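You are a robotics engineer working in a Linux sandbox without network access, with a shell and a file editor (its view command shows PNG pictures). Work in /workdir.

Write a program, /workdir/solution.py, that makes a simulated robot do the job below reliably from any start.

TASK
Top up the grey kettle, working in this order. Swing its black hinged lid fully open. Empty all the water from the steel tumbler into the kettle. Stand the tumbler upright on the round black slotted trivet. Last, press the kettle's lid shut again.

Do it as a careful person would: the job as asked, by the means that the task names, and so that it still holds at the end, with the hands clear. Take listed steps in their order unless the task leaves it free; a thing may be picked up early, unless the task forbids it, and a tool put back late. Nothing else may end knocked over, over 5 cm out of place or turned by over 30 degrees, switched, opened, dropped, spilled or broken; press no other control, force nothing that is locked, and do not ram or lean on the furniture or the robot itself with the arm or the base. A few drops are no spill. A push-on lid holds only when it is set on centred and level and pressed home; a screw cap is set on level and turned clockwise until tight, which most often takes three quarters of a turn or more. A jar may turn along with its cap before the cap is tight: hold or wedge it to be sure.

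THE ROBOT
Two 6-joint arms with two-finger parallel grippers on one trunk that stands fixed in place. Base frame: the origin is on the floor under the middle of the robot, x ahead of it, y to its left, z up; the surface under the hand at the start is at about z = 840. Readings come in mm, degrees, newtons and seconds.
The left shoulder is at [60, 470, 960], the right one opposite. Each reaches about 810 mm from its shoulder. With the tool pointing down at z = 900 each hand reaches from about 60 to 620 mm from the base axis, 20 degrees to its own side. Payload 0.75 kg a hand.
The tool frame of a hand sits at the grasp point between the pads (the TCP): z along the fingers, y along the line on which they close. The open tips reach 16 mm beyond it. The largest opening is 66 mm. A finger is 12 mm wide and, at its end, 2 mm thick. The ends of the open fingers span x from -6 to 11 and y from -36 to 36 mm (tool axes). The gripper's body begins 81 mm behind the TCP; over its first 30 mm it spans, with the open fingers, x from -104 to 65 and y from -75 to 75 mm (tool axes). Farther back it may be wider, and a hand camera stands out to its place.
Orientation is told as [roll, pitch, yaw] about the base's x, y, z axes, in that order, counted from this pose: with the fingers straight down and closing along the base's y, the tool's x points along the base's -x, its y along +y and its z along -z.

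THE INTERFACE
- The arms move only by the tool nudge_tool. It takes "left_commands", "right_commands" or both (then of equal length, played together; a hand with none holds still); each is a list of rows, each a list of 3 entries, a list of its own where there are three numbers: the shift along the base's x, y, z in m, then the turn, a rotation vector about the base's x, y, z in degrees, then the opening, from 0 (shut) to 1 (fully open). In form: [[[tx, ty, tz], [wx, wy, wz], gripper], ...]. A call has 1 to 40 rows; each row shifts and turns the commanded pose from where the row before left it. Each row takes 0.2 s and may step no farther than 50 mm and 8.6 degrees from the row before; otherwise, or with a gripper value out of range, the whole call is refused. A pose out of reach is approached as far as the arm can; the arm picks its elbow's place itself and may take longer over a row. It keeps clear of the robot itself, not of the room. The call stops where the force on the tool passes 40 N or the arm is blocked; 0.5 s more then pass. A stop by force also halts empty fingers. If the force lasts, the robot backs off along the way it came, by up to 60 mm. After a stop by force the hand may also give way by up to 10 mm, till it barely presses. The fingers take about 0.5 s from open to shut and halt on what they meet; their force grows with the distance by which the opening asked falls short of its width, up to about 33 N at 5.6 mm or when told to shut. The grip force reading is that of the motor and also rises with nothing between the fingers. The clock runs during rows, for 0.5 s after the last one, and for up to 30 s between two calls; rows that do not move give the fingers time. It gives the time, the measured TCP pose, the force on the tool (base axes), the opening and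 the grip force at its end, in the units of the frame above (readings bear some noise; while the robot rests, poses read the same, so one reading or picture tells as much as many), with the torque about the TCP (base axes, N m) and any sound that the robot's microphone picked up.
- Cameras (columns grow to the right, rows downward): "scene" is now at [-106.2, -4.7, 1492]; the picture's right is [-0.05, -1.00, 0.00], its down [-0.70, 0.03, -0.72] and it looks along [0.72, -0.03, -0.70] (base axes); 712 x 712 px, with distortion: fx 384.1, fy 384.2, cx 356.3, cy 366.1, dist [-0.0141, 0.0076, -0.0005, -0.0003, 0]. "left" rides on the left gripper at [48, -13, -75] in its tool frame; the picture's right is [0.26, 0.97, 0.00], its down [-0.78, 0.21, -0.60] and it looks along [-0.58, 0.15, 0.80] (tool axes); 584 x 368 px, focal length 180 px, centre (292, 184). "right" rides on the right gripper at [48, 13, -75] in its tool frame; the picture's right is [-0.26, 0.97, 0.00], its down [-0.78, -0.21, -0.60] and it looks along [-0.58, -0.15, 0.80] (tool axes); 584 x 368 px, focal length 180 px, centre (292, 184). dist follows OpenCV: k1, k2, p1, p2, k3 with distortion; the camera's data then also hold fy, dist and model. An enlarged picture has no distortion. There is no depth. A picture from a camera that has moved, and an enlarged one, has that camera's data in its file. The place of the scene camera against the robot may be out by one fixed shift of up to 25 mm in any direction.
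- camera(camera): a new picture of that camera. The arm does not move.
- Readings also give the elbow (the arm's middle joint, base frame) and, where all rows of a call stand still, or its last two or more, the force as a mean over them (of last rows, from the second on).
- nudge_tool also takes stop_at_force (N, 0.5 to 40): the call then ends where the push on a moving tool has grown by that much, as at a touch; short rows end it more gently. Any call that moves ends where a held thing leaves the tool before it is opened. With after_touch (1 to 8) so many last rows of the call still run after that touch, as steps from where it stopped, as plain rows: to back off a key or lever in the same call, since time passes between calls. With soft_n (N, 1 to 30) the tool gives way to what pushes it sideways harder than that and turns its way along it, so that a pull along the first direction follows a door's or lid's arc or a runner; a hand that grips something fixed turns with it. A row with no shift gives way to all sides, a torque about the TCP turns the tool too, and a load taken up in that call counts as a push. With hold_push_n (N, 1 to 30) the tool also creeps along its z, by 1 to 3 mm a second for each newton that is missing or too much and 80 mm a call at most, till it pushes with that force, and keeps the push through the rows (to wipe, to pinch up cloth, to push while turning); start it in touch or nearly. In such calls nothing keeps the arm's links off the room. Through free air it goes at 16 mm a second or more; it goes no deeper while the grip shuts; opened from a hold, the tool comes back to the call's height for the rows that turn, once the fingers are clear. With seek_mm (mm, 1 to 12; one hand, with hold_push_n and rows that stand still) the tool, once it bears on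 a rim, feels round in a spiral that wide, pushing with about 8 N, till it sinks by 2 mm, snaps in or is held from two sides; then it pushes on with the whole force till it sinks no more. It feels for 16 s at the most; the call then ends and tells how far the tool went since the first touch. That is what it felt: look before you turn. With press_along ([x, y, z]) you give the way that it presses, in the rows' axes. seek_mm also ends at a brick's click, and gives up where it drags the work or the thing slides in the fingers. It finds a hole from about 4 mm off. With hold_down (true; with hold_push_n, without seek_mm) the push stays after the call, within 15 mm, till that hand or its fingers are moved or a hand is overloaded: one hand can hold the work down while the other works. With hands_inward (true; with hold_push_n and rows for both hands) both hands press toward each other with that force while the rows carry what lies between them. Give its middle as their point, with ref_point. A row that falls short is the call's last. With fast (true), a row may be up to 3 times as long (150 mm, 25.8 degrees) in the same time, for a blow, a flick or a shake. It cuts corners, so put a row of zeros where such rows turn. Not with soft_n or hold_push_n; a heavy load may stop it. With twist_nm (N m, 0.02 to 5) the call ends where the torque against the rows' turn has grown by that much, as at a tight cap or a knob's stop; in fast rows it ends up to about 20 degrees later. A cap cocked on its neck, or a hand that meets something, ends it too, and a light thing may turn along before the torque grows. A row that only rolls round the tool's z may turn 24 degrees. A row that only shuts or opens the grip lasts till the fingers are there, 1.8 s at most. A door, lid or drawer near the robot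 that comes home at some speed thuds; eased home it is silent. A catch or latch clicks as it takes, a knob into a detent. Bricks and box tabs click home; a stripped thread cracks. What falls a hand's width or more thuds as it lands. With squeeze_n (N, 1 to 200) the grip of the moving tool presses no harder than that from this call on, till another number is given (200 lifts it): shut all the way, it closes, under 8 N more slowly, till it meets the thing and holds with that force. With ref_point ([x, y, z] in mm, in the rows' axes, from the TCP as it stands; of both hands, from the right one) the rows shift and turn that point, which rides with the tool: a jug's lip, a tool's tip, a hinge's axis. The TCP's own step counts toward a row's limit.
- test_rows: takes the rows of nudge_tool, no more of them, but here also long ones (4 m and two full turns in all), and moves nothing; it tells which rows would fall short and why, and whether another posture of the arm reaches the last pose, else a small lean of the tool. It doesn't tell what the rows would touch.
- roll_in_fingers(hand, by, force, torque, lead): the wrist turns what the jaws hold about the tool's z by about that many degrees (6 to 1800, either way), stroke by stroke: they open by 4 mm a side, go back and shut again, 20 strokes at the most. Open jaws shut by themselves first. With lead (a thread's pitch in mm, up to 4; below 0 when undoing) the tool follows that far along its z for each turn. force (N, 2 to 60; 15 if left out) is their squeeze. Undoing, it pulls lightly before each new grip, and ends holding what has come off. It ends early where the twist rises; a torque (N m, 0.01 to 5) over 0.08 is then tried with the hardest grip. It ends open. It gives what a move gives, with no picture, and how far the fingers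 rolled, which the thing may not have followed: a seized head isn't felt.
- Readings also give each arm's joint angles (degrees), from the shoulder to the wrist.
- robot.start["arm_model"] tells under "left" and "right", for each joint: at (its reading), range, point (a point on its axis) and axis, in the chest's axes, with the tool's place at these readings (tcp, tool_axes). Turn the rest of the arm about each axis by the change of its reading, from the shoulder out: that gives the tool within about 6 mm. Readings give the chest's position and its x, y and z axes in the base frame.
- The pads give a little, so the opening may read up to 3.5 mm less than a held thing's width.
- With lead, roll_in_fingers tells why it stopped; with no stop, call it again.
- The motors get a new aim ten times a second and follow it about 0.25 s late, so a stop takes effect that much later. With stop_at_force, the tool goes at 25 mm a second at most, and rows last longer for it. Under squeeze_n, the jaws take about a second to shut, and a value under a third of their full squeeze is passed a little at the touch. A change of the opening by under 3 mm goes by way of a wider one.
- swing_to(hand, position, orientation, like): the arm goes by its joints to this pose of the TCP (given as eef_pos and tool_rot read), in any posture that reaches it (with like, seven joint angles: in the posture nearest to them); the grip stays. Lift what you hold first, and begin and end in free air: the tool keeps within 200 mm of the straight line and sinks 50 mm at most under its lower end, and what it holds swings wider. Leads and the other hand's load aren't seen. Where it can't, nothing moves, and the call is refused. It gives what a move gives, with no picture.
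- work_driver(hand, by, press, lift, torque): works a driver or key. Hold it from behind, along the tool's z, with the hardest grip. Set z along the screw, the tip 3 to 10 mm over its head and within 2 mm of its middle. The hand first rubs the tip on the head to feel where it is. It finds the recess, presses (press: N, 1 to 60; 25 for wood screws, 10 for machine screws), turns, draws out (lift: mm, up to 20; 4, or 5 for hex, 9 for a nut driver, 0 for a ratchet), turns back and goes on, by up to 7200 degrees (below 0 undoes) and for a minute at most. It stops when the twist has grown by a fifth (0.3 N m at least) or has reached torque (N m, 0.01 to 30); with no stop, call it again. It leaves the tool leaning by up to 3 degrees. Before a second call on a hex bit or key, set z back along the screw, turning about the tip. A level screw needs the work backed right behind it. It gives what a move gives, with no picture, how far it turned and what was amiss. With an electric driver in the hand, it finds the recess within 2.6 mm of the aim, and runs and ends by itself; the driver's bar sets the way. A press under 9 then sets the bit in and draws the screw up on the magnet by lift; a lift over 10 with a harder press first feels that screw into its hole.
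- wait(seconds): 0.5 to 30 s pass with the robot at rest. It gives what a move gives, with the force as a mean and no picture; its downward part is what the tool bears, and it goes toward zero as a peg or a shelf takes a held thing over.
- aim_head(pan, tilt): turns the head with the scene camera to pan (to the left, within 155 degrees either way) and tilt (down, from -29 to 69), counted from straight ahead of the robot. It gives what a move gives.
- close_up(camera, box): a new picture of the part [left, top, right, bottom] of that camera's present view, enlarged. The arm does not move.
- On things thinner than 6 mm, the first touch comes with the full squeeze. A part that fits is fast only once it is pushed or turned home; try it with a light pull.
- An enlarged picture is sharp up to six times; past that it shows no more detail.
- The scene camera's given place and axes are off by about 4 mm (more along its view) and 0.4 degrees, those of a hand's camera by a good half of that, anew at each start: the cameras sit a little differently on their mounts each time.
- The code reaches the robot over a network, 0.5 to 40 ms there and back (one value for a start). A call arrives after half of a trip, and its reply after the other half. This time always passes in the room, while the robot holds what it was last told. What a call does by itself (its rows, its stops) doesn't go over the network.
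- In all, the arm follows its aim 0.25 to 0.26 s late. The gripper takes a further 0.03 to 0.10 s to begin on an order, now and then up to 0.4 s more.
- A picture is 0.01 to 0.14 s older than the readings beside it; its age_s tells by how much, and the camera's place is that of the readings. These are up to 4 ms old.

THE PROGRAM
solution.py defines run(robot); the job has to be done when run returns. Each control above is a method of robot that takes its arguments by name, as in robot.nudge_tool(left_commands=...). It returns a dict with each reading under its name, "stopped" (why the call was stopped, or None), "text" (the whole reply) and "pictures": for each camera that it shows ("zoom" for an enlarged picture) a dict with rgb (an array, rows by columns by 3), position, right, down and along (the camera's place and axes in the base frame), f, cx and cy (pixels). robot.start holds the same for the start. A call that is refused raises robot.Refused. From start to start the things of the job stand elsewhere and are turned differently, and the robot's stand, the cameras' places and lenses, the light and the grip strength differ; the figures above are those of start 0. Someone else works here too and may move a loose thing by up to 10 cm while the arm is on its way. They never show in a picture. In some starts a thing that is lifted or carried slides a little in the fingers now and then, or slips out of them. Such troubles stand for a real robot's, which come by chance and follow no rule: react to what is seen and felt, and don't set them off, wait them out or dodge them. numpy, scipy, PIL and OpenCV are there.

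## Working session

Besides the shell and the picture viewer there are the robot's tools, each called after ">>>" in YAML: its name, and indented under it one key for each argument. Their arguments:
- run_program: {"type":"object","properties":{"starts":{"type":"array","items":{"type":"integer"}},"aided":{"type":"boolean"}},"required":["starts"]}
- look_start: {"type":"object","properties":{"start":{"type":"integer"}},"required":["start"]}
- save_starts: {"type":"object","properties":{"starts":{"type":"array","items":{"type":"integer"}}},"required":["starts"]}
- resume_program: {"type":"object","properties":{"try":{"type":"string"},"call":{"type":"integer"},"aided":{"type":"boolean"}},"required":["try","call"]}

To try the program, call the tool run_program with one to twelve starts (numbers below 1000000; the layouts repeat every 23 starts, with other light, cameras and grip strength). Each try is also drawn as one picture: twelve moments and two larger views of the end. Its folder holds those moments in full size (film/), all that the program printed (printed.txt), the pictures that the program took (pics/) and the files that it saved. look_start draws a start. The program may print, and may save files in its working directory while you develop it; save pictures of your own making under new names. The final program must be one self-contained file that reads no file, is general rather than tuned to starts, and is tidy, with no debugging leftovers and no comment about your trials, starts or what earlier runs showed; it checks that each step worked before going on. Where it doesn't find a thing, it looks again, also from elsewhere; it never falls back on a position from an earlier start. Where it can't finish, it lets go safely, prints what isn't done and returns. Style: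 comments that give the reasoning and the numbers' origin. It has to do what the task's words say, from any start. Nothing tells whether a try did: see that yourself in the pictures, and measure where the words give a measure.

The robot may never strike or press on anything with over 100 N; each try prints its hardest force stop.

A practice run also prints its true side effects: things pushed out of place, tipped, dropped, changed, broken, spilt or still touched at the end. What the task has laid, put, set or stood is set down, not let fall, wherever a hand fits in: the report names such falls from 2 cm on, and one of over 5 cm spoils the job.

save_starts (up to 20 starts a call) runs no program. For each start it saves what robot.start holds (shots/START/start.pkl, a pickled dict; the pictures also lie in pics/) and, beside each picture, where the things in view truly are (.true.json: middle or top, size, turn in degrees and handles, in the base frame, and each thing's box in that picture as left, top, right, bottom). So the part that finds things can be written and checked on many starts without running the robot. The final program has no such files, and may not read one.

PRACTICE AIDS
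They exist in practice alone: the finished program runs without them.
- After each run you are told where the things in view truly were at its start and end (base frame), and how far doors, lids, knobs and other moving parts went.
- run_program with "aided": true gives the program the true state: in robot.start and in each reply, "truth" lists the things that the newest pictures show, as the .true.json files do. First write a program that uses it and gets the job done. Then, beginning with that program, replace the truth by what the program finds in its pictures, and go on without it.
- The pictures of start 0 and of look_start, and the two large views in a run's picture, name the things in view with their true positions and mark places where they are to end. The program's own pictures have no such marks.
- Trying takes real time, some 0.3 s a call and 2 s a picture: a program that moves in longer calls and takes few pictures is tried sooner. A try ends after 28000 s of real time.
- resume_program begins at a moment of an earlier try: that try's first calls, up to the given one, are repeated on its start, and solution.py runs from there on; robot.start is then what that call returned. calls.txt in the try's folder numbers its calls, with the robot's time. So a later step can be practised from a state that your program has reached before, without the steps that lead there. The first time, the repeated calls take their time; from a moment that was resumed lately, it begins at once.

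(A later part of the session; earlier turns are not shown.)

View /workdir/dev/m0.png

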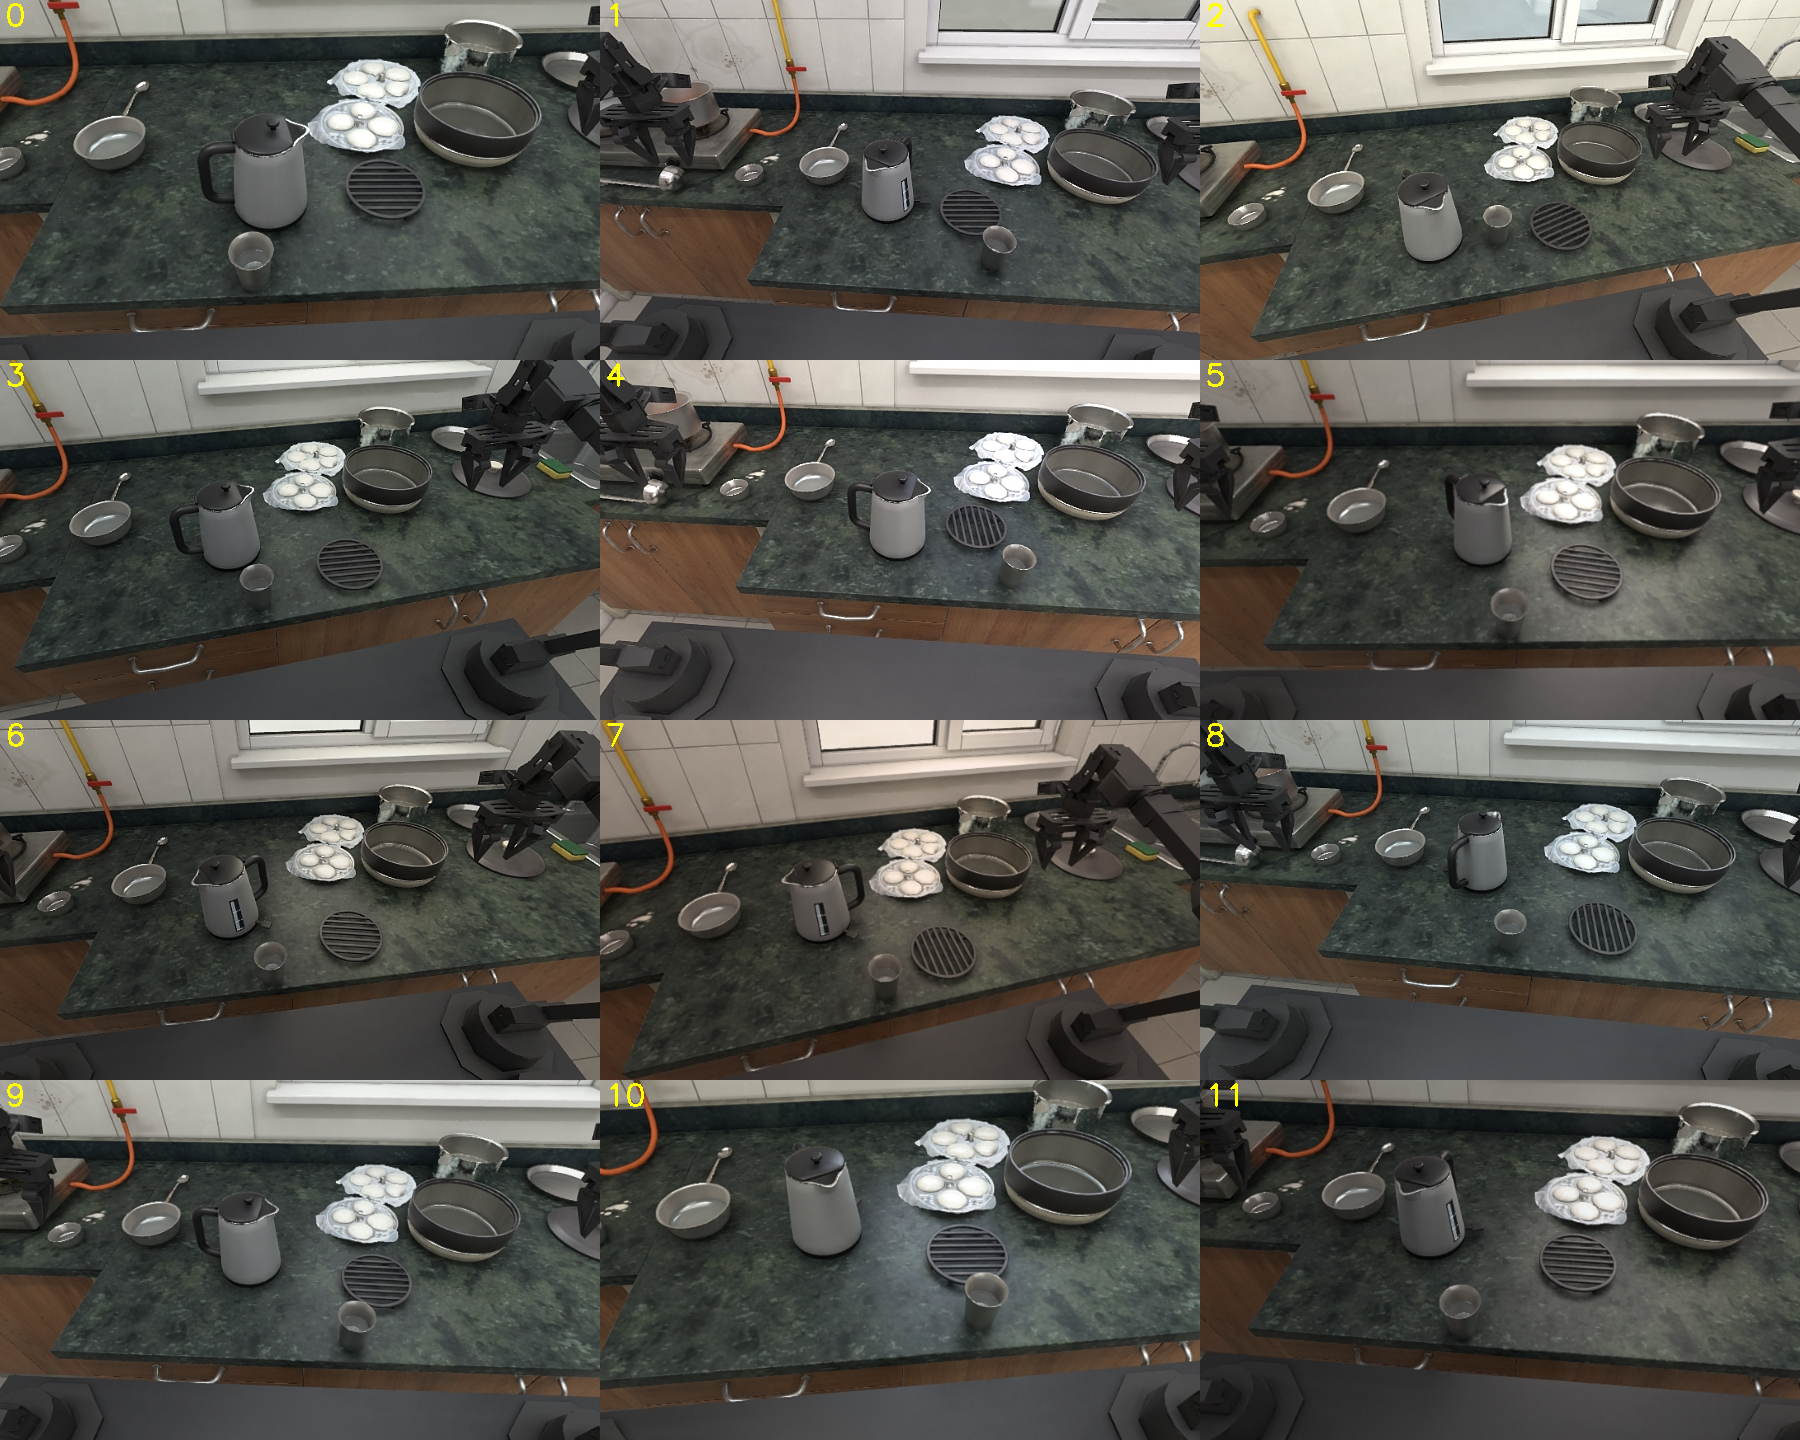

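View /workdir/dev/m1.png

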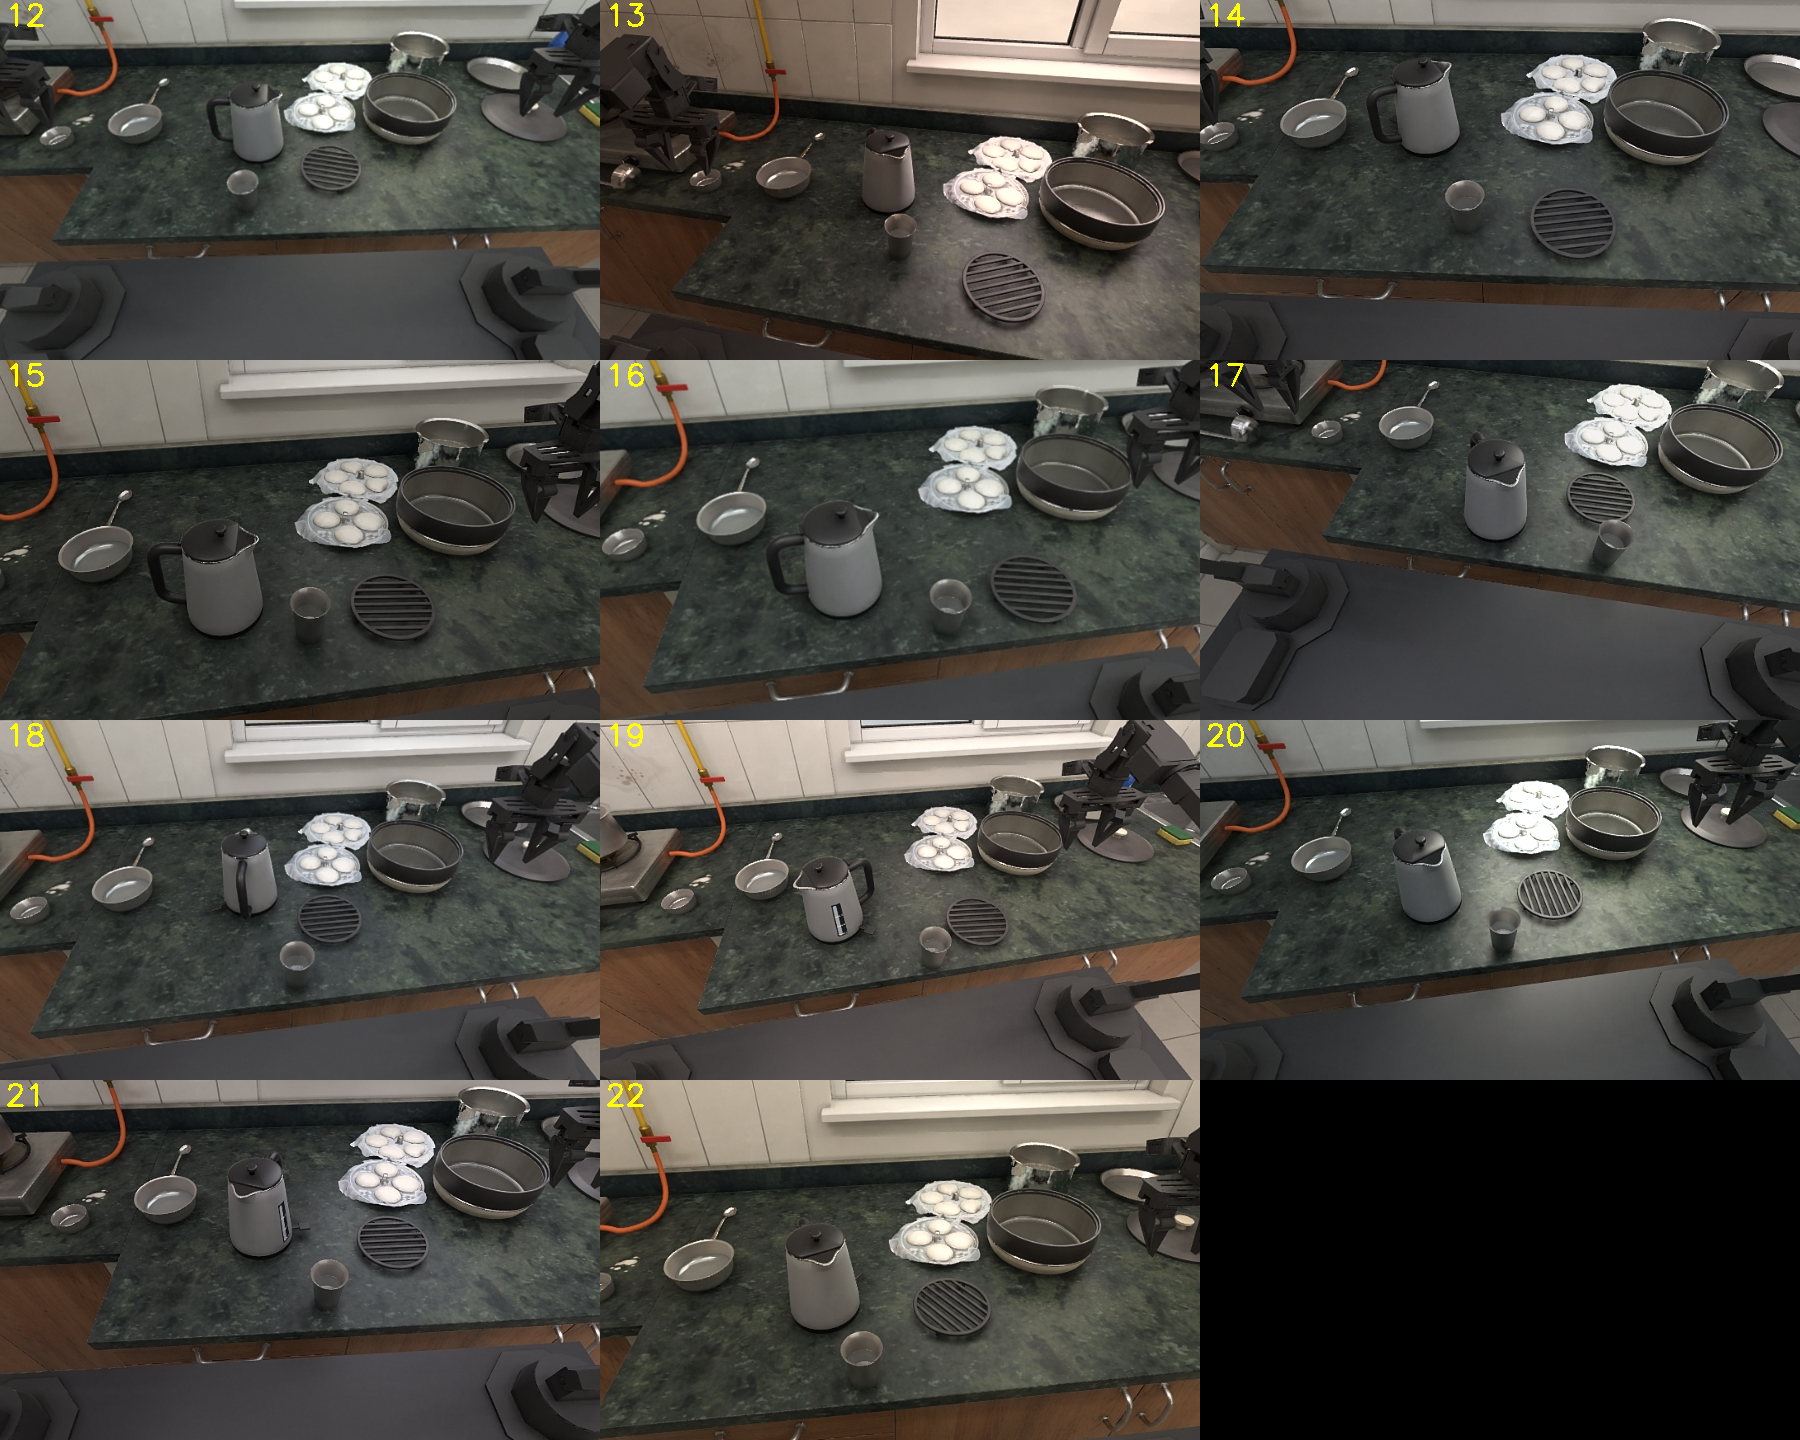

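```bash
cd /workdir; cat > dev/layouts.py <<'E'
import json,pickle,numpy as np
L={}
for s in range(23):
    t=json.load(open(f'/workdir/shots/{s}/pics/000_scene.true.json'))['things']
    d={}
    for o in t:
        if o['name']=='kettle lid': d['pivot']=o['pivot'];d['knob']=o['handles'][0];d['lid']=o['centre'];d['axis']=o['axis']
        if o['name']=='steel tumbler': d['cup']=o['centre']
        if o['name']=='kettle': d['kettle']=o['centre'];d['yaw']=o['yaw']
        if o['name']=='trivet' and 'top' in o: d['trivet']=o['top'];d['tyaw']=o['yaw']
    L[s]=d
if __name__=='__main__':
    for s,d in L.items():
        st=pickle.load(open(f'/workdir/shots/{s}/start.pkl','rb'))
        p=st['pictures']['scene']
        print(s,'lid',d['lid'][:2],'yaw',d['yaw'],'cup',d['cup'][:2],'triv',d['trivet'][:2],'cam',p['position'],p['f'],st['head pan, tilt'],st['left_eef_pos'],st['right_eef_pos'], np.round(np.linalg.norm(np.subtract(d['knob'],d['pivot'])[:2]),1))
E
python3 dev/layouts.py
cat > solution.py <<'E'
import numpy as np
def run(robot):
    T={}
    for o in robot.start['truth'] if isinstance(robot.start['truth'],list) else robot.start['truth']['things']:
        if 'box' in o: T.setdefault(o['name'],o)
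    print(robot.start['truth'])
    for n in ['kettle','steel tumbler','trivet']:
        if n not in T: continue
        l,t,r,b=T[n]['box']; cx,cy=(l+r)/2,(t+b)/2; h=max(r-l,b-t)/2+12
        x=robot.close_up(camera='scene',box=[int(cx-h),int(cy-h),int(cx+h),int(cy+h)])
        print(x['text']); print({k:(v if k!='rgb' else v.shape) for k,v in x['pictures']['zoom'].items()})
E
```

```text
0 lid [444.0, 23.0] yaw 99.0 cup [264.0, 50.0] triv [470.0, -235.0] cam [-106.2   -4.7 1492. ] 384.1 [-2.7, 44.1] [300.2, 469.6, 1158.4] [300.6, -469.7, 1158.4] 75.0
1 lid [499.0, 77.0] yaw -27.0 cup [316.0, -201.0] triv [473.0, -168.0] cam [-102.1    7.4 1499.6] 281.8 [4.0, 39.9] [300.5, 470.2, 1158.3] [300.5, -469.9, 1158.3] 74.2
2 lid [415.0, 61.0] yaw 27.0 cup [385.0, -117.0] triv [390.0, -306.0] cam [-101.7  -20.4 1503.8] 278.0 [-11.0, 37.7] [300.5, 470.5, 1158.1] [300.8, -469.5, 1158.4] 74.2
3 lid [520.0, 40.0] yaw 100.0 cup [339.0, -20.0] triv [405.0, -269.0] cam [-105.7  -20.1 1496. ] 309.2 [-11.2, 41.9] [300.2, 470.2, 1158.1] [300.3, -469.8, 1158.3] 75.1
4 lid [464.0, 52.0] yaw 82.0 cup [348.0, -244.0] triv [526.0, -178.0] cam [-108.3    7.4 1489.2] 298.8 [4.3, 45.8] [300.3, 469.7, 1158.3] [300.5, -470.0, 1158.0] 74.8
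5 lid [513.0, 39.0] yaw 46.0 cup [263.0, -25.0] triv [415.0, -226.0] cam [-1.044e+02 -1.100e+00  1.495e+03] 319.2 [-0.6, 42.4] [300.2, 470.5, 1158.1] [300.8, -469.7, 1158.5] 74.2
6 lid [469.0, 104.0] yaw -55.0 cup [265.0, -1.0] triv [361.0, -229.0] cam [-105.8  -12.6 1493.9] 276.3 [-7.1, 43.0] [300.5, 470.4, 1158.2] [300.8, -470.3, 1158.5] 74.9
7 lid [549.0, 34.0] yaw -76.0 cup [287.0, -97.0] triv [362.0, -274.0] cam [-103.7  -25.3 1501.8] 297.4 [-13.7, 38.7] [300.6, 470.6, 1158.0] [300.7, -470.4, 1158.2] 74.2
8 lid [595.0, 121.0] yaw 149.0 cup [345.0, 17.0] triv [420.0, -226.0] cam [-106.2   10.1 1492.8] 299.8 [5.8, 43.7] [300.4, 470.5, 1158.0] [300.5, -470.1, 1158.0] 74.9
9 lid [498.0, 149.0] yaw 86.0 cup [280.0, -105.0] triv [452.0, -181.0] cam [-105.3    3.9 1493.7] 321.4 [2.2, 43.2] [300.4, 469.8, 1157.8] [300.5, -469.5, 1158.5] 74.2
10 lid [557.0, 99.0] yaw 25.0 cup [295.0, -199.0] triv [457.0, -210.0] cam [-108.5   -8.9 1488.9] 385.3 [-5.2, 45.9] [300.4, 470.3, 1157.8] [300.7, -470.0, 1158.3] 74.7
11 lid [524.0, 223.0] yaw -15.0 cup [268.0, 110.0] triv [460.0, -130.0] cam [-108.6    8.  1488.7] 359.7 [4.6, 46.0] [300.3, 470.5, 1158.0] [300.1, -469.5, 1158.5] 73.5
12 lid [541.0, 105.0] yaw 91.0 cup [323.0, 121.0] triv [438.0, -115.0] cam [-111.1   -2.8 1484.7] 280.7 [-1.7, 48.3] [300.5, 469.9, 1157.6] [300.4, -470.4, 1158.9] 74.0
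13 lid [633.0, 183.0] yaw 37.0 cup [436.0, 110.0] triv [378.0, -134.0] cam [ -99.9   19.  1507.1] 327.5 [10.1, 35.9] [300.1, 469.7, 1157.9] [300.4, -470.0, 1158.5] 74.2
14 lid [617.0, 210.0] yaw 123.0 cup [347.0, 83.0] triv [352.0, -138.0] cam [-108.1    3.2 1489.2] 365.7 [1.9, 45.8] [300.6, 470.3, 1158.5] [300.4, -469.8, 1158.4] 74.3
15 lid [446.0, 59.0] yaw 85.0 cup [362.0, -110.0] triv [399.0, -296.0] cam [-101.1  -14.5 1502.9] 382.9 [-7.8, 38.2] [300.5, 470.0, 1158.2] [300.8, -469.8, 1158.3] 74.3
16 lid [395.0, 38.0] yaw 101.0 cup [283.0, -161.0] triv [340.0, -361.0] cam [-106.   -13.4 1493.7] 366.4 [-7.5, 43.2] [300.5, 469.7, 1158.2] [300.7, -469.8, 1158.5] 74.5
17 lid [357.0, 87.0] yaw 34.0 cup [282.0, -185.0] triv [460.0, -180.0] cam [-119.4   14.1 1475.8] 307.2 [9.1, 53.9] [300.2, 470.5, 1158.5] [300.6, -470.3, 1158.1] 74.3
18 lid [574.0, 35.0] yaw 174.0 cup [287.0, -67.0] triv [460.0, -180.0] cam [-104.8  -13.5 1495.8] 308.4 [-7.5, 42.0] [300.3, 469.7, 1157.7] [300.5, -470.4, 1158.3] 74.3
19 lid [436.0, 74.0] yaw -62.0 cup [265.0, -168.0] triv [365.0, -329.0] cam [-107.4  -16.9 1492.4] 277.8 [-9.6, 43.9] [300.2, 470.3, 1158.5] [300.7, -470.0, 1158.5] 73.8
20 lid [446.0, 91.0] yaw 32.0 cup [287.0, -81.0] triv [420.0, -232.0] cam [-109.8  -13.5 1487.8] 299.3 [-7.9, 46.5] [300.3, 470.4, 1158.4] [300.8, -469.8, 1158.4] 74.1
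21 lid [508.0, 48.0] yaw -23.0 cup [304.0, -95.0] triv [460.0, -280.0] cam [-110.6   -5.8 1485.6] 339.2 [-3.4, 47.8] [300.0, 469.8, 1158.5] [300.5, -470.5, 1158.4] 74.8
22 lid [533.0, 91.0] yaw 20.0 cup [334.0, 7.0] triv [496.0, -202.0] cam [-100.3  -11.8 1503.9] 379.2 [-6.3, 37.6] [300.6, 469.7, 1158.0] [300.7, -470.3, 1158.6] 74.3
```

>>> run_program:
  starts: [0,15,19]
  aided: true

```text
start 0: the program ran to its end; ended at 0 s after 0 calls; force stops 0; side effects: none; picture: runs/003_start0/film.png
truly, at the start (base frame, mm): kettle lid middle [444.0, 23.0, 1039.0], turned to -0.0 degrees (shut 0.0, open 82.0); steel tumbler middle [264.0, 50.0, 888.0], turned -94.0 degrees; kettle middle [440.0, 51.0, 938.0], turned 99.0 degrees; trivet top [470.0, -235.0, 858.0], turned 88.0 degrees; trivet middle [470.0, -235.0, 849.0], turned 88.0 degrees; water bowl middle [620.0, 400.0, 872.0], turned -90.0 degrees
truly, at the end (base frame, mm): kettle lid middle [444.0, 23.0, 1039.0], turned to -0.0 degrees (shut 0.0, open 82.0); steel tumbler middle [264.0, 50.0, 888.0], turned -94.0 degrees; kettle middle [440.0, 51.0, 938.0], turned 99.0 degrees; trivet top [470.0, -235.0, 858.0], turned 88.0 degrees; trivet middle [470.0, -235.0, 849.0], turned 88.0 degrees; water bowl middle [620.0, 400.0, 872.0], turned -90.0 degrees
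truly, parts that move: kettle lid turns from 0 (shut) to 82 (open) degrees: -0 at the start, -0 to -0 on the way, -0 at the end
[{'name': 'kettle lid', 'centre': [444.0, 23.0, 1039.0], 'handles': [[447.0, 7.0, 1062.0]], 'moves': 'turns', 'axis': [-0.99, -0.16, 0.0], 'pivot': [435.0, 81.0, 1039.0], 'now': -0.0, 'shut_open': [0.0, 82.0]}, {'name': 'steel tumbler', 'centre': [264.0, 50.0, 888.0], 'size': [76.0, 76.0, 97.0], 'yaw': -94.0, 'tilt': 0, 'foot_top_z': [840.0, 937.0]}, {'name': 'kettle', 'centre': [440.0, 51.0, 938.0], 'size': [219.0, 156.0, 196.0], 'yaw': 99.0, 'tilt': 0, 'foot_top_z': [840.0, 1036.0], 'handles': [[425.0, 143.0, 953.0]]}, {'name': 'trivet', 'top': [470.0, -235.0, 858.0], 'size': [122.0, 122.0], 'yaw': 88.0}, {'name': 'trivet', 'centre': [470.0, -235.0, 849.0], 'size': [180.0, 180.0, 18.0], 'yaw': 88.0, 'tilt': 0, 'foot_top_z': [840.0, 858.0]}, {'name': 'water bowl', 'centre': [620.0, 400.0, 872.0], 'size': [162.0, 162.0, 65.0], 'yaw': -90.0, 'tilt': 0, 'foot_top_z': [840.0, 905.0]}]

start 15: the program ran to its end; ended at 0 s after 0 calls; force stops 0; side effects: none; picture: runs/003_start15/film.png
truly, at the start (base frame, mm): kettle lid middle [446.0, 59.0, 1039.0], turned to -0.0 degrees (shut 0.0, open 82.0); steel tumbler middle [362.0, -110.0, 888.0], turned -26.0 degrees; kettle middle [449.0, 87.0, 938.0], turned 85.0 degrees; trivet top [399.0, -296.0, 858.0], turned 83.0 degrees; trivet middle [399.0, -296.0, 849.0], turned 83.0 degrees; small steel bowl middle [580.0, 600.0, 858.0], turned -90.0 degrees; water bowl middle [620.0, 350.0, 872.0], turned -90.0 degrees
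truly, at the end (base frame, mm): kettle lid middle [446.0, 59.0, 1039.0], turned to -0.0 degrees (shut 0.0, open 82.0); steel tumbler middle [362.0, -110.0, 888.0], turned -26.0 degrees; kettle middle [449.0, 87.0, 938.0], turned 85.0 degrees; trivet top [399.0, -296.0, 858.0], turned 83.0 degrees; trivet middle [399.0, -296.0, 849.0], turned 83.0 degrees; small steel bowl middle [580.0, 600.0, 858.0], turned -90.0 degrees; water bowl middle [620.0, 350.0, 872.0], turned -90.0 degrees
truly, parts that move: kettle lid turns from 0 (shut) to 82 (open) degrees: -0 at the start, -0 to -0 on the way, -0 at the end
[{'name': 'kettle lid', 'centre': [446.0, 59.0, 1039.0], 'handles': [[445.0, 43.0, 1062.0]], 'moves': 'turns', 'axis': [-1.0, 0.1, 0.0], 'pivot': [452.0, 117.0, 1039.0], 'now': -0.0, 'shut_open': [0.0, 82.0]}, {'name': 'steel tumbler', 'centre': [362.0, -110.0, 888.0], 'size': [76.0, 76.0, 97.0], 'yaw': -26.0, 'tilt': 0, 'foot_top_z': [840.0, 937.0]}, {'name': 'kettle', 'centre': [449.0, 87.0, 938.0], 'size': [219.0, 156.0, 196.0], 'yaw': 85.0, 'tilt': 0, 'foot_top_z': [840.0, 1036.0], 'handles': [[458.0, 180.0, 953.0]]}, {'name': 'trivet', 'top': [399.0, -296.0, 858.0], 'size': [122.0, 122.0], 'yaw': 83.0}, {'name': 'trivet', 'centre': [399.0, -296.0, 849.0], 'size': [180.0, 180.0, 18.0], 'yaw': 83.0, 'tilt': 0, 'foot_top_z': [840.0, 858.0]}, {'name': 'small steel bowl', 'centre': [580.0, 600.0, 858.0], 'size': [86.0, 86.0, 37.0], 'yaw': -90.0, 'tilt': 0, 'foot_top_z': [840.0, 877.0]}, {'name': 'water bowl', 'centre': [620.0, 350.0, 872.0], 'size': [162.0, 162.0, 65.0], 'yaw': -90.0, 'tilt': 0, 'foot_top_z': [840.0, 905.0]}]

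start 19: the program ran to its end; ended at 0 s after 0 calls; force stops 0; side effects: none; picture: runs/003_start19/film.png
truly, at the start (base frame, mm): kettle lid middle [436.0, 74.0, 1039.0], turned to -0.0 degrees (shut 0.0, open 82.0); steel tumbler middle [265.0, -168.0, 888.0], turned -104.0 degrees; kettle middle [449.0, 49.0, 938.0], turned -62.0 degrees; trivet top [365.0, -329.0, 858.0], turned 84.0 degrees; trivet middle [365.0, -329.0, 849.0], turned 84.0 degrees; small steel bowl middle [580.0, 550.0, 858.0], turned -90.0 degrees
truly, at the end (base frame, mm): kettle lid middle [436.0, 74.0, 1039.0], turned to -0.0 degrees (shut 0.0, open 82.0); steel tumbler middle [265.0, -168.0, 888.0], turned -104.0 degrees; kettle middle [449.0, 49.0, 938.0], turned -62.0 degrees; trivet top [365.0, -329.0, 858.0], turned 84.0 degrees; trivet middle [365.0, -329.0, 849.0], turned 84.0 degrees; small steel bowl middle [580.0, 550.0, 858.0], turned -90.0 degrees
truly, parts that move: kettle lid turns from 0 (shut) to 82 (open) degrees: -0 at the start, -0 to -0 on the way, -0 at the end
[{'name': 'kettle lid', 'centre': [436.0, 74.0, 1039.0], 'handles': [[428.0, 88.0, 1062.0]], 'moves': 'turns', 'axis': [0.88, 0.47, 0.0], 'pivot': [463.0, 23.0, 1039.0], 'now': -0.0, 'shut_open': [0.0, 82.0]}, {'name': 'steel tumbler', 'centre': [265.0, -168.0, 888.0], 'size': [76.0, 76.0, 97.0], 'yaw': -104.0, 'tilt': 0, 'foot_top_z': [840.0, 937.0]}, {'name': 'kettle', 'centre': [449.0, 49.0, 938.0], 'size': [219.0, 156.0, 196.0], 'yaw': -62.0, 'tilt': 0, 'foot_top_z': [840.0, 1036.0], 'handles': [[492.0, -34.0, 953.0]]}, {'name': 'trivet', 'top': [365.0, -329.0, 858.0], 'size': [122.0, 122.0], 'yaw': 84.0}, {'name': 'trivet', 'centre': [365.0, -329.0, 849.0],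 'size': [180.0, 180.0, 18.0], 'yaw': 84.0, 'tilt': 0, 'foot_top_z': [840.0, 858.0]}, {'name': 'small steel bowl', 'centre': [580.0, 550.0, 858.0], 'size': [86.0, 86.0, 37.0], 'yaw': -90.0, 'tilt': 0, 'foot_top_z': [840.0, 877.0]}]
```

```bash
cd /workdir; cat > solution.py <<'E'
import numpy as np, cv2
def proj(p,X):
    d=np.array(X,float)-p['position']; z=d@p['along']
    return p['cx']+p['f']*(d@p['right'])/z, p['cy']+p['f']*(d@p['down'])/z, p['f']/z
def run(robot):
    T={o['name']:o for o in robot.start['truth']}
    p=robot.start['pictures']['scene']
    for n,h in [('kettle',150),('kettle lid',90),('steel tumbler',80),('trivet',110)]:
        o=T[n]; cx,cy,s=proj(p,o.get('centre',o.get('top'))); h=h*s
        x=robot.close_up(camera='scene',box=[int(cx-h),int(cy-h),int(cx+h),int(cy+h)])
    print(x['text']); print({k:(v if k!='rgb' else v.shape) for k,v in x['pictures']['zoom'].items()}); print(x.keys())
E
```

```text
(no output)
```

>>> run_program:
  starts: [0,15,19]
  aided: true

```text
start 0: the program ran to its end; ended at 0 s after 4 calls; force stops 0; side effects: none; picture: runs/004_start0/film.png
truly, at the start (base frame, mm): kettle lid middle [444.0, 23.0, 1039.0], turned to -0.0 degrees (shut 0.0, open 82.0); steel tumbler middle [264.0, 50.0, 888.0], turned -94.0 degrees; kettle middle [440.0, 51.0, 938.0], turned 99.0 degrees; trivet top [470.0, -235.0, 858.0], turned 88.0 degrees; trivet middle [470.0, -235.0, 849.0], turned 88.0 degrees; water bowl middle [620.0, 400.0, 872.0], turned -90.0 degrees
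truly, at the end (base frame, mm): kettle lid middle [444.0, 23.0, 1039.0], turned to -0.0 degrees (shut 0.0, open 82.0); steel tumbler middle [264.0, 50.0, 888.0], turned -94.0 degrees; kettle middle [440.0, 51.0, 938.0], turned 99.0 degrees; trivet top [470.0, -235.0, 858.0], turned 88.0 degrees; trivet middle [470.0, -235.0, 849.0], turned 88.0 degrees; water bowl middle [620.0, 400.0, 872.0], turned -90.0 degrees
truly, parts that move: kettle lid turns from 0 (shut) to 82 (open) degrees: -0 at the start, -0 to -0 on the way, -0 at the end
7.31 times; it has an f, cx and cy of its own
{'position': array([-106.2,   -4.7, 1492. ]), 'right': array([-0.0472, -0.9989,  0.    ]), 'down': array([-0.6954,  0.0329, -0.7178]), 'along': array([ 0.717 , -0.0339, -0.6962]), 'f': 2809.6, 'cx': -297.7, 'cy': 184.2, 'age_s': 0.033, 'rgb': (712, 712, 3)}
dict_keys(['stopped', 'text', '7.31 times; it has an f, cx and cy of its own', 'truth', 'pictures'])

start 15: the program ran to its end; ended at 0 s after 4 calls; force stops 0; side effects: none; picture: runs/004_start15/film.png
truly, at the start (base frame, mm): kettle lid middle [446.0, 59.0, 1039.0], turned to -0.0 degrees (shut 0.0, open 82.0); steel tumbler middle [362.0, -110.0, 888.0], turned -26.0 degrees; kettle middle [449.0, 87.0, 938.0], turned 85.0 degrees; trivet top [399.0, -296.0, 858.0], turned 83.0 degrees; trivet middle [399.0, -296.0, 849.0], turned 83.0 degrees; small steel bowl middle [580.0, 600.0, 858.0], turned -90.0 degrees; water bowl middle [620.0, 350.0, 872.0], turned -90.0 degrees
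truly, at the end (base frame, mm): kettle lid middle [446.0, 59.0, 1039.0], turned to -0.0 degrees (shut 0.0, open 82.0); steel tumbler middle [362.0, -110.0, 888.0], turned -26.0 degrees; kettle middle [449.0, 87.0, 938.0], turned 85.0 degrees; trivet top [399.0, -296.0, 858.0], turned 83.0 degrees; trivet middle [399.0, -296.0, 849.0], turned 83.0 degrees; small steel bowl middle [580.0, 600.0, 858.0], turned -90.0 degrees; water bowl middle [620.0, 350.0, 872.0], turned -90.0 degrees
truly, parts that move: kettle lid turns from 0 (shut) to 82 (open) degrees: -0 at the start, -0 to -0 on the way, -0 at the end
6.88 times; it has an f, cx and cy of its own
{'position': array([-101.1,  -14.5, 1502.9]), 'right': array([-0.1355, -0.9908,  0.    ]), 'down': array([-0.6121,  0.0837, -0.7864]), 'along': array([ 0.7791, -0.1065, -0.6177]), 'f': 2633.0, 'cx': -318.2, 'cy': -233.4, 'age_s': 0.024, 'rgb': (712, 712, 3)}
dict_keys(['stopped', 'text', '6.88 times; it has an f, cx and cy of its own', 'truth', 'pictures'])

start 19: the program ran to its end; ended at 0 s after 4 calls; force stops 0; side effects: none; picture: runs/004_start19/film.png
truly, at the start (base frame, mm): kettle lid middle [436.0, 74.0, 1039.0], turned to -0.0 degrees (shut 0.0, open 82.0); steel tumbler middle [265.0, -168.0, 888.0], turned -104.0 degrees; kettle middle [449.0, 49.0, 938.0], turned -62.0 degrees; trivet top [365.0, -329.0, 858.0], turned 84.0 degrees; trivet middle [365.0, -329.0, 849.0], turned 84.0 degrees; small steel bowl middle [580.0, 550.0, 858.0], turned -90.0 degrees
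truly, at the end (base frame, mm): kettle lid middle [436.0, 74.0, 1039.0], turned to -0.0 degrees (shut 0.0, open 82.0); steel tumbler middle [265.0, -168.0, 888.0], turned -104.0 degrees; kettle middle [449.0, 49.0, 938.0], turned -62.0 degrees; trivet top [365.0, -329.0, 858.0], turned 84.0 degrees; trivet middle [365.0, -329.0, 849.0], turned 84.0 degrees; small steel bowl middle [580.0, 550.0, 858.0], turned -90.0 degrees
truly, parts that move: kettle lid turns from 0 (shut) to 82 (open) degrees: -0 at the start, -0 to -0 on the way, -0 at the end
9.44 times; it has an f, cx and cy of its own
{'position': array([-107.4,  -16.9, 1492.4]), 'right': array([-0.1667, -0.986 ,  0.    ]), 'down': array([-0.6837,  0.1156, -0.7205]), 'along': array([ 0.7104, -0.1201, -0.6934]), 'f': 2621.4, 'cx': -374.9, 'cy': 24.9, 'age_s': 0.013, 'rgb': (712, 712, 3)}
dict_keys(['stopped', 'text', '9.44 times; it has an f, cx and cy of its own', 'truth', 'pictures'])
```

```bash
cd /workdir; ls -R runs/004_start0; cat runs/004_start0/calls.txt; cat > dev/mont.py <<'E'
import sys,cv2,numpy as np
def mont(files,out,cols=3,w=600,label=True):
    ims=[]
    for f in files:
        im=cv2.imread(f) if isinstance(f,str) else f
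        s=w/im.shape[1]; im=cv2.resize(im,None,fx=s,fy=s,interpolation=cv2.INTER_AREA if s<1 else cv2.INTER_CUBIC)
        if label and isinstance(f,str): cv2.putText(im,'/'.join(f.split('/')[-3::2]),(3,14),0,0.45,(0,255,255),1)
        ims.append(im)
    rows=[]
    for i in range(0,len(ims),cols):
        r=ims[i:i+cols]; h=max(a.shape[0] for a in r)
        row=np.zeros((h,w*cols,3),np.uint8)
        for j,a in enumerate(r): row[:a.shape[0],j*w:j*w+min(w,a.shape[1])]=a[:,:w]
        rows.append(row)
    cv2.imwrite(out,np.vstack(rows))
if __name__=='__main__':
    mont(sys.argv[4:],sys.argv[1],int(sys.argv[2]),int(sys.argv[3]))
E
python3 dev/mont.py dev/a.png 4 480 runs/004_start*/pics/*zoom*.png
```

```text
runs/004_start0:
calls.txt
film
film.png
pics
printed.txt
solution.py

runs/004_start0/film:
00_0s.png
01_0s.png
02_0s.png
03_0s.png
04_0s.png
05_0s.png
06_0s.png
07_0s.png
08_0s.png
09_0s.png
10_0s.png
11_0s.png

runs/004_start0/pics:
000_left.json
000_left.png
000_right.json
000_right.png
000_scene.json
000_scene.png
001_zoom.json
001_zoom.png
002_zoom.json
002_zoom.png
003_zoom.json
003_zoom.png
004_zoom.json
004_zoom.png
1 0.0 s close_up
2 0.1 s close_up
3 0.1 s close_up
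4 0.1 s close_up
```

View /workdir/dev/a.png

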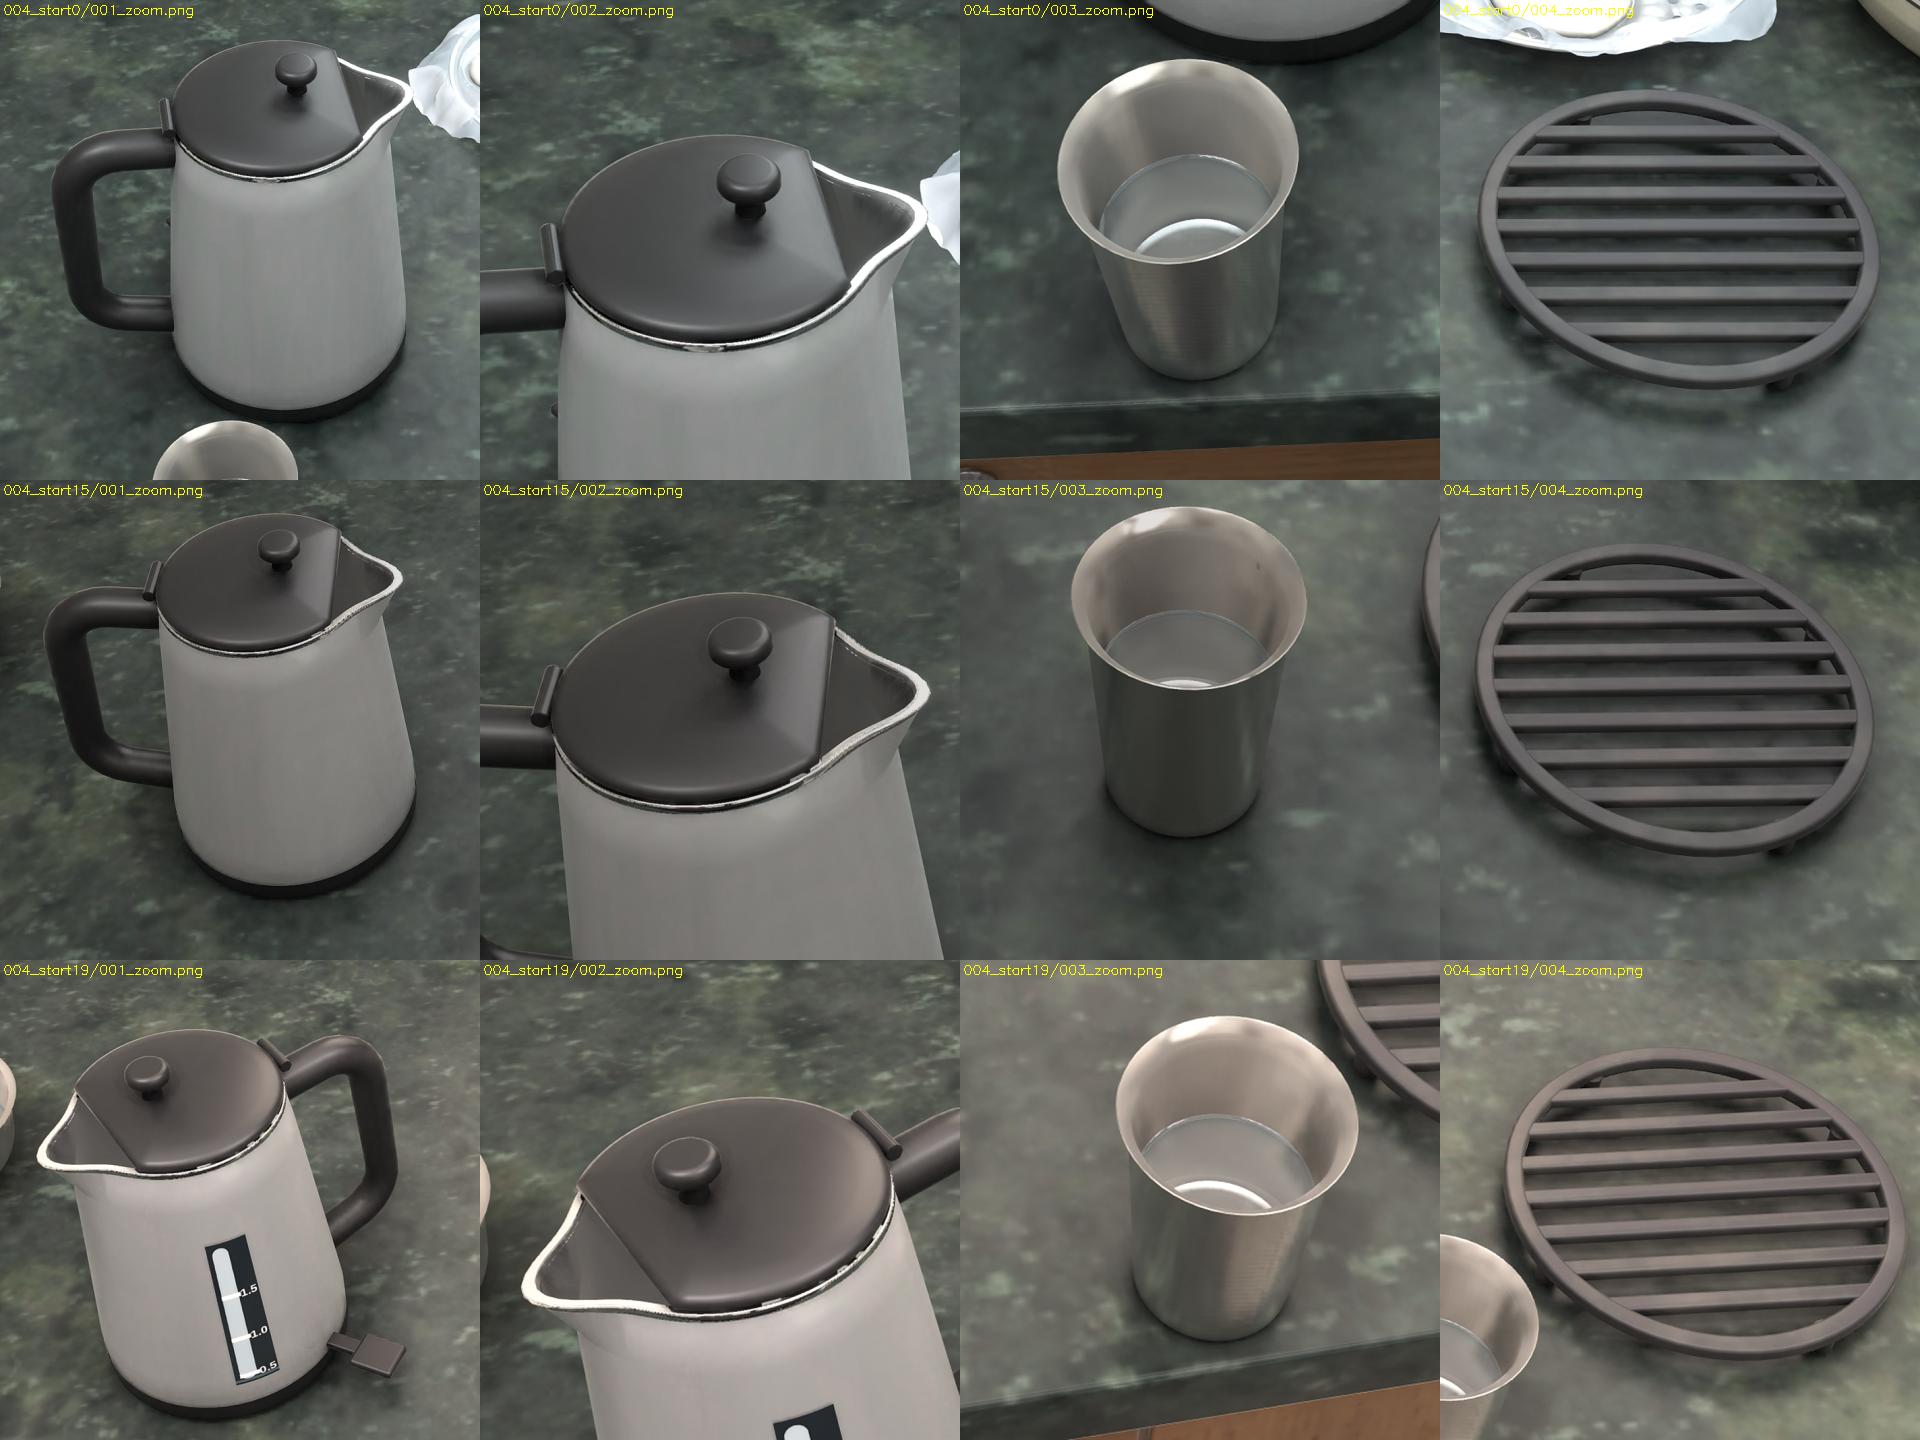

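```bash
cd /workdir; cat > dev/geo.py <<'E'
import json,cv2,numpy as np
def load(f):
    p=json.load(open(f.replace('.png','.json')))
    for k in ['position','right','down','along']: p[k]=np.array(p[k],float)
    p['rgb']=cv2.imread(f)[...,::-1].copy(); return p
def proj(p,X):
    d=np.asarray(X,float)-p['position']; z=d@p['along']
    return np.stack([p['cx']+p['f']*(d@p['right'])/z, p['cy']+p.get('fy',p['f'])*(d@p['down'])/z],-1)
def ray(p,uv):
    uv=np.asarray(uv,float)
    return p['along']+((uv[...,0]-p['cx'])/p['f'])[...,None]*p['right']+((uv[...,1]-p['cy'])/p['f'])[...,None]*p['down']
def onz(p,uv,z):
    r=ray(p,uv); return p['position']+r*((z-p['position'][2])/r[...,2])[...,None]
def circ(c,r,n=90):
    a=np.linspace(0,2*np.pi,n,endpoint=False); return np.array(c)+r*np.stack([np.cos(a),np.sin(a),0*a],1)
def draw(im,uv,col=(0,255,0),s=1,closed=True):
    cv2.polylines(im,[np.round((uv*s+(s-1)/2)*16).astype(np.int32)],closed,col,1,cv2.LINE_AA,4)
E
cat > dev/t1.py <<'E'
import sys; sys.path.insert(0,'/workdir/dev')
from geo import *
from scipy.optimize import least_squares
from scipy.ndimage import map_coordinates, gaussian_filter
ims=[]
for s,c,ext in [(0,(264,50),[(1058-960,170),(1298-960,150),(1185-960,59),(1175-960,263)]),(15,(362,-110),[(1071-960,595-480),(1306-960,605-480),(1185-960,506-480),(1195-960,688-480)]),(19,(265,-168),[(1116-960,1105-960),(1358-960,1130-960),(1228-960,1016-960),(1250-960,1214-960)])]:
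    p=load(f'/workdir/runs/004_start{s}/pics/003_zoom.png')
    pts=onz(p,np.array(ext)*712/480,937)
    r=least_squares(lambda x:np.linalg.norm(pts[:,:2]-x[:2],axis=1)-x[2],[*c,38]).x
    print(s,r,r[:2]-c)
    im=p['rgb'][...,::-1].copy()
    im=cv2.convertScaleAbs(im,alpha=1.5)
    draw(im,proj(p,circ([r[0],r[1],937],r[2])))
    v=np.array([r[0],r[1],0])-p['position']; v[2]=0; D=np.linalg.norm(v); v/=D; n=np.array([-v[1],v[0],0])
    k=r[2]/38
    # side profile chart
    zs=np.arange(0,100,0.25); rs=np.arange(-45,45,0.125)
    X=np.array([r[0],r[1],937])+k*((zs[::-1,None,None]-97)*np.array([0,0,1])+rs[None,:,None]*n)
    uv=proj(p,X).astype(np.float32)
    ch=cv2.remap(cv2.convertScaleAbs(p['rgb'][...,::-1],alpha=1.8),uv[...,0],uv[...,1],cv2.INTER_LINEAR)
    ch=cv2.resize(ch,(720,800))
    for rr in [25,30,35]:
        for sg in(-1,1):
            for y in range(0,800,80): cv2.line(ch,(360+sg*rr*8,y-6),(360+sg*rr*8,y+6),(0,255,0),1)
    ims.append(ch)
cv2.imwrite('/workdir/dev/a.png',np.hstack(ims))
E
python3 dev/t1.py
```

```text
0 [264.99712614  54.72556893  38.04280072] [0.99712614 4.72556893]
15 [ 376.43638181 -106.35571121   38.40004989] [14.43638181  3.64428879]
19 [ 265.01214601 -175.46770851   37.99363392] [ 0.01214601 -7.46770851]
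```

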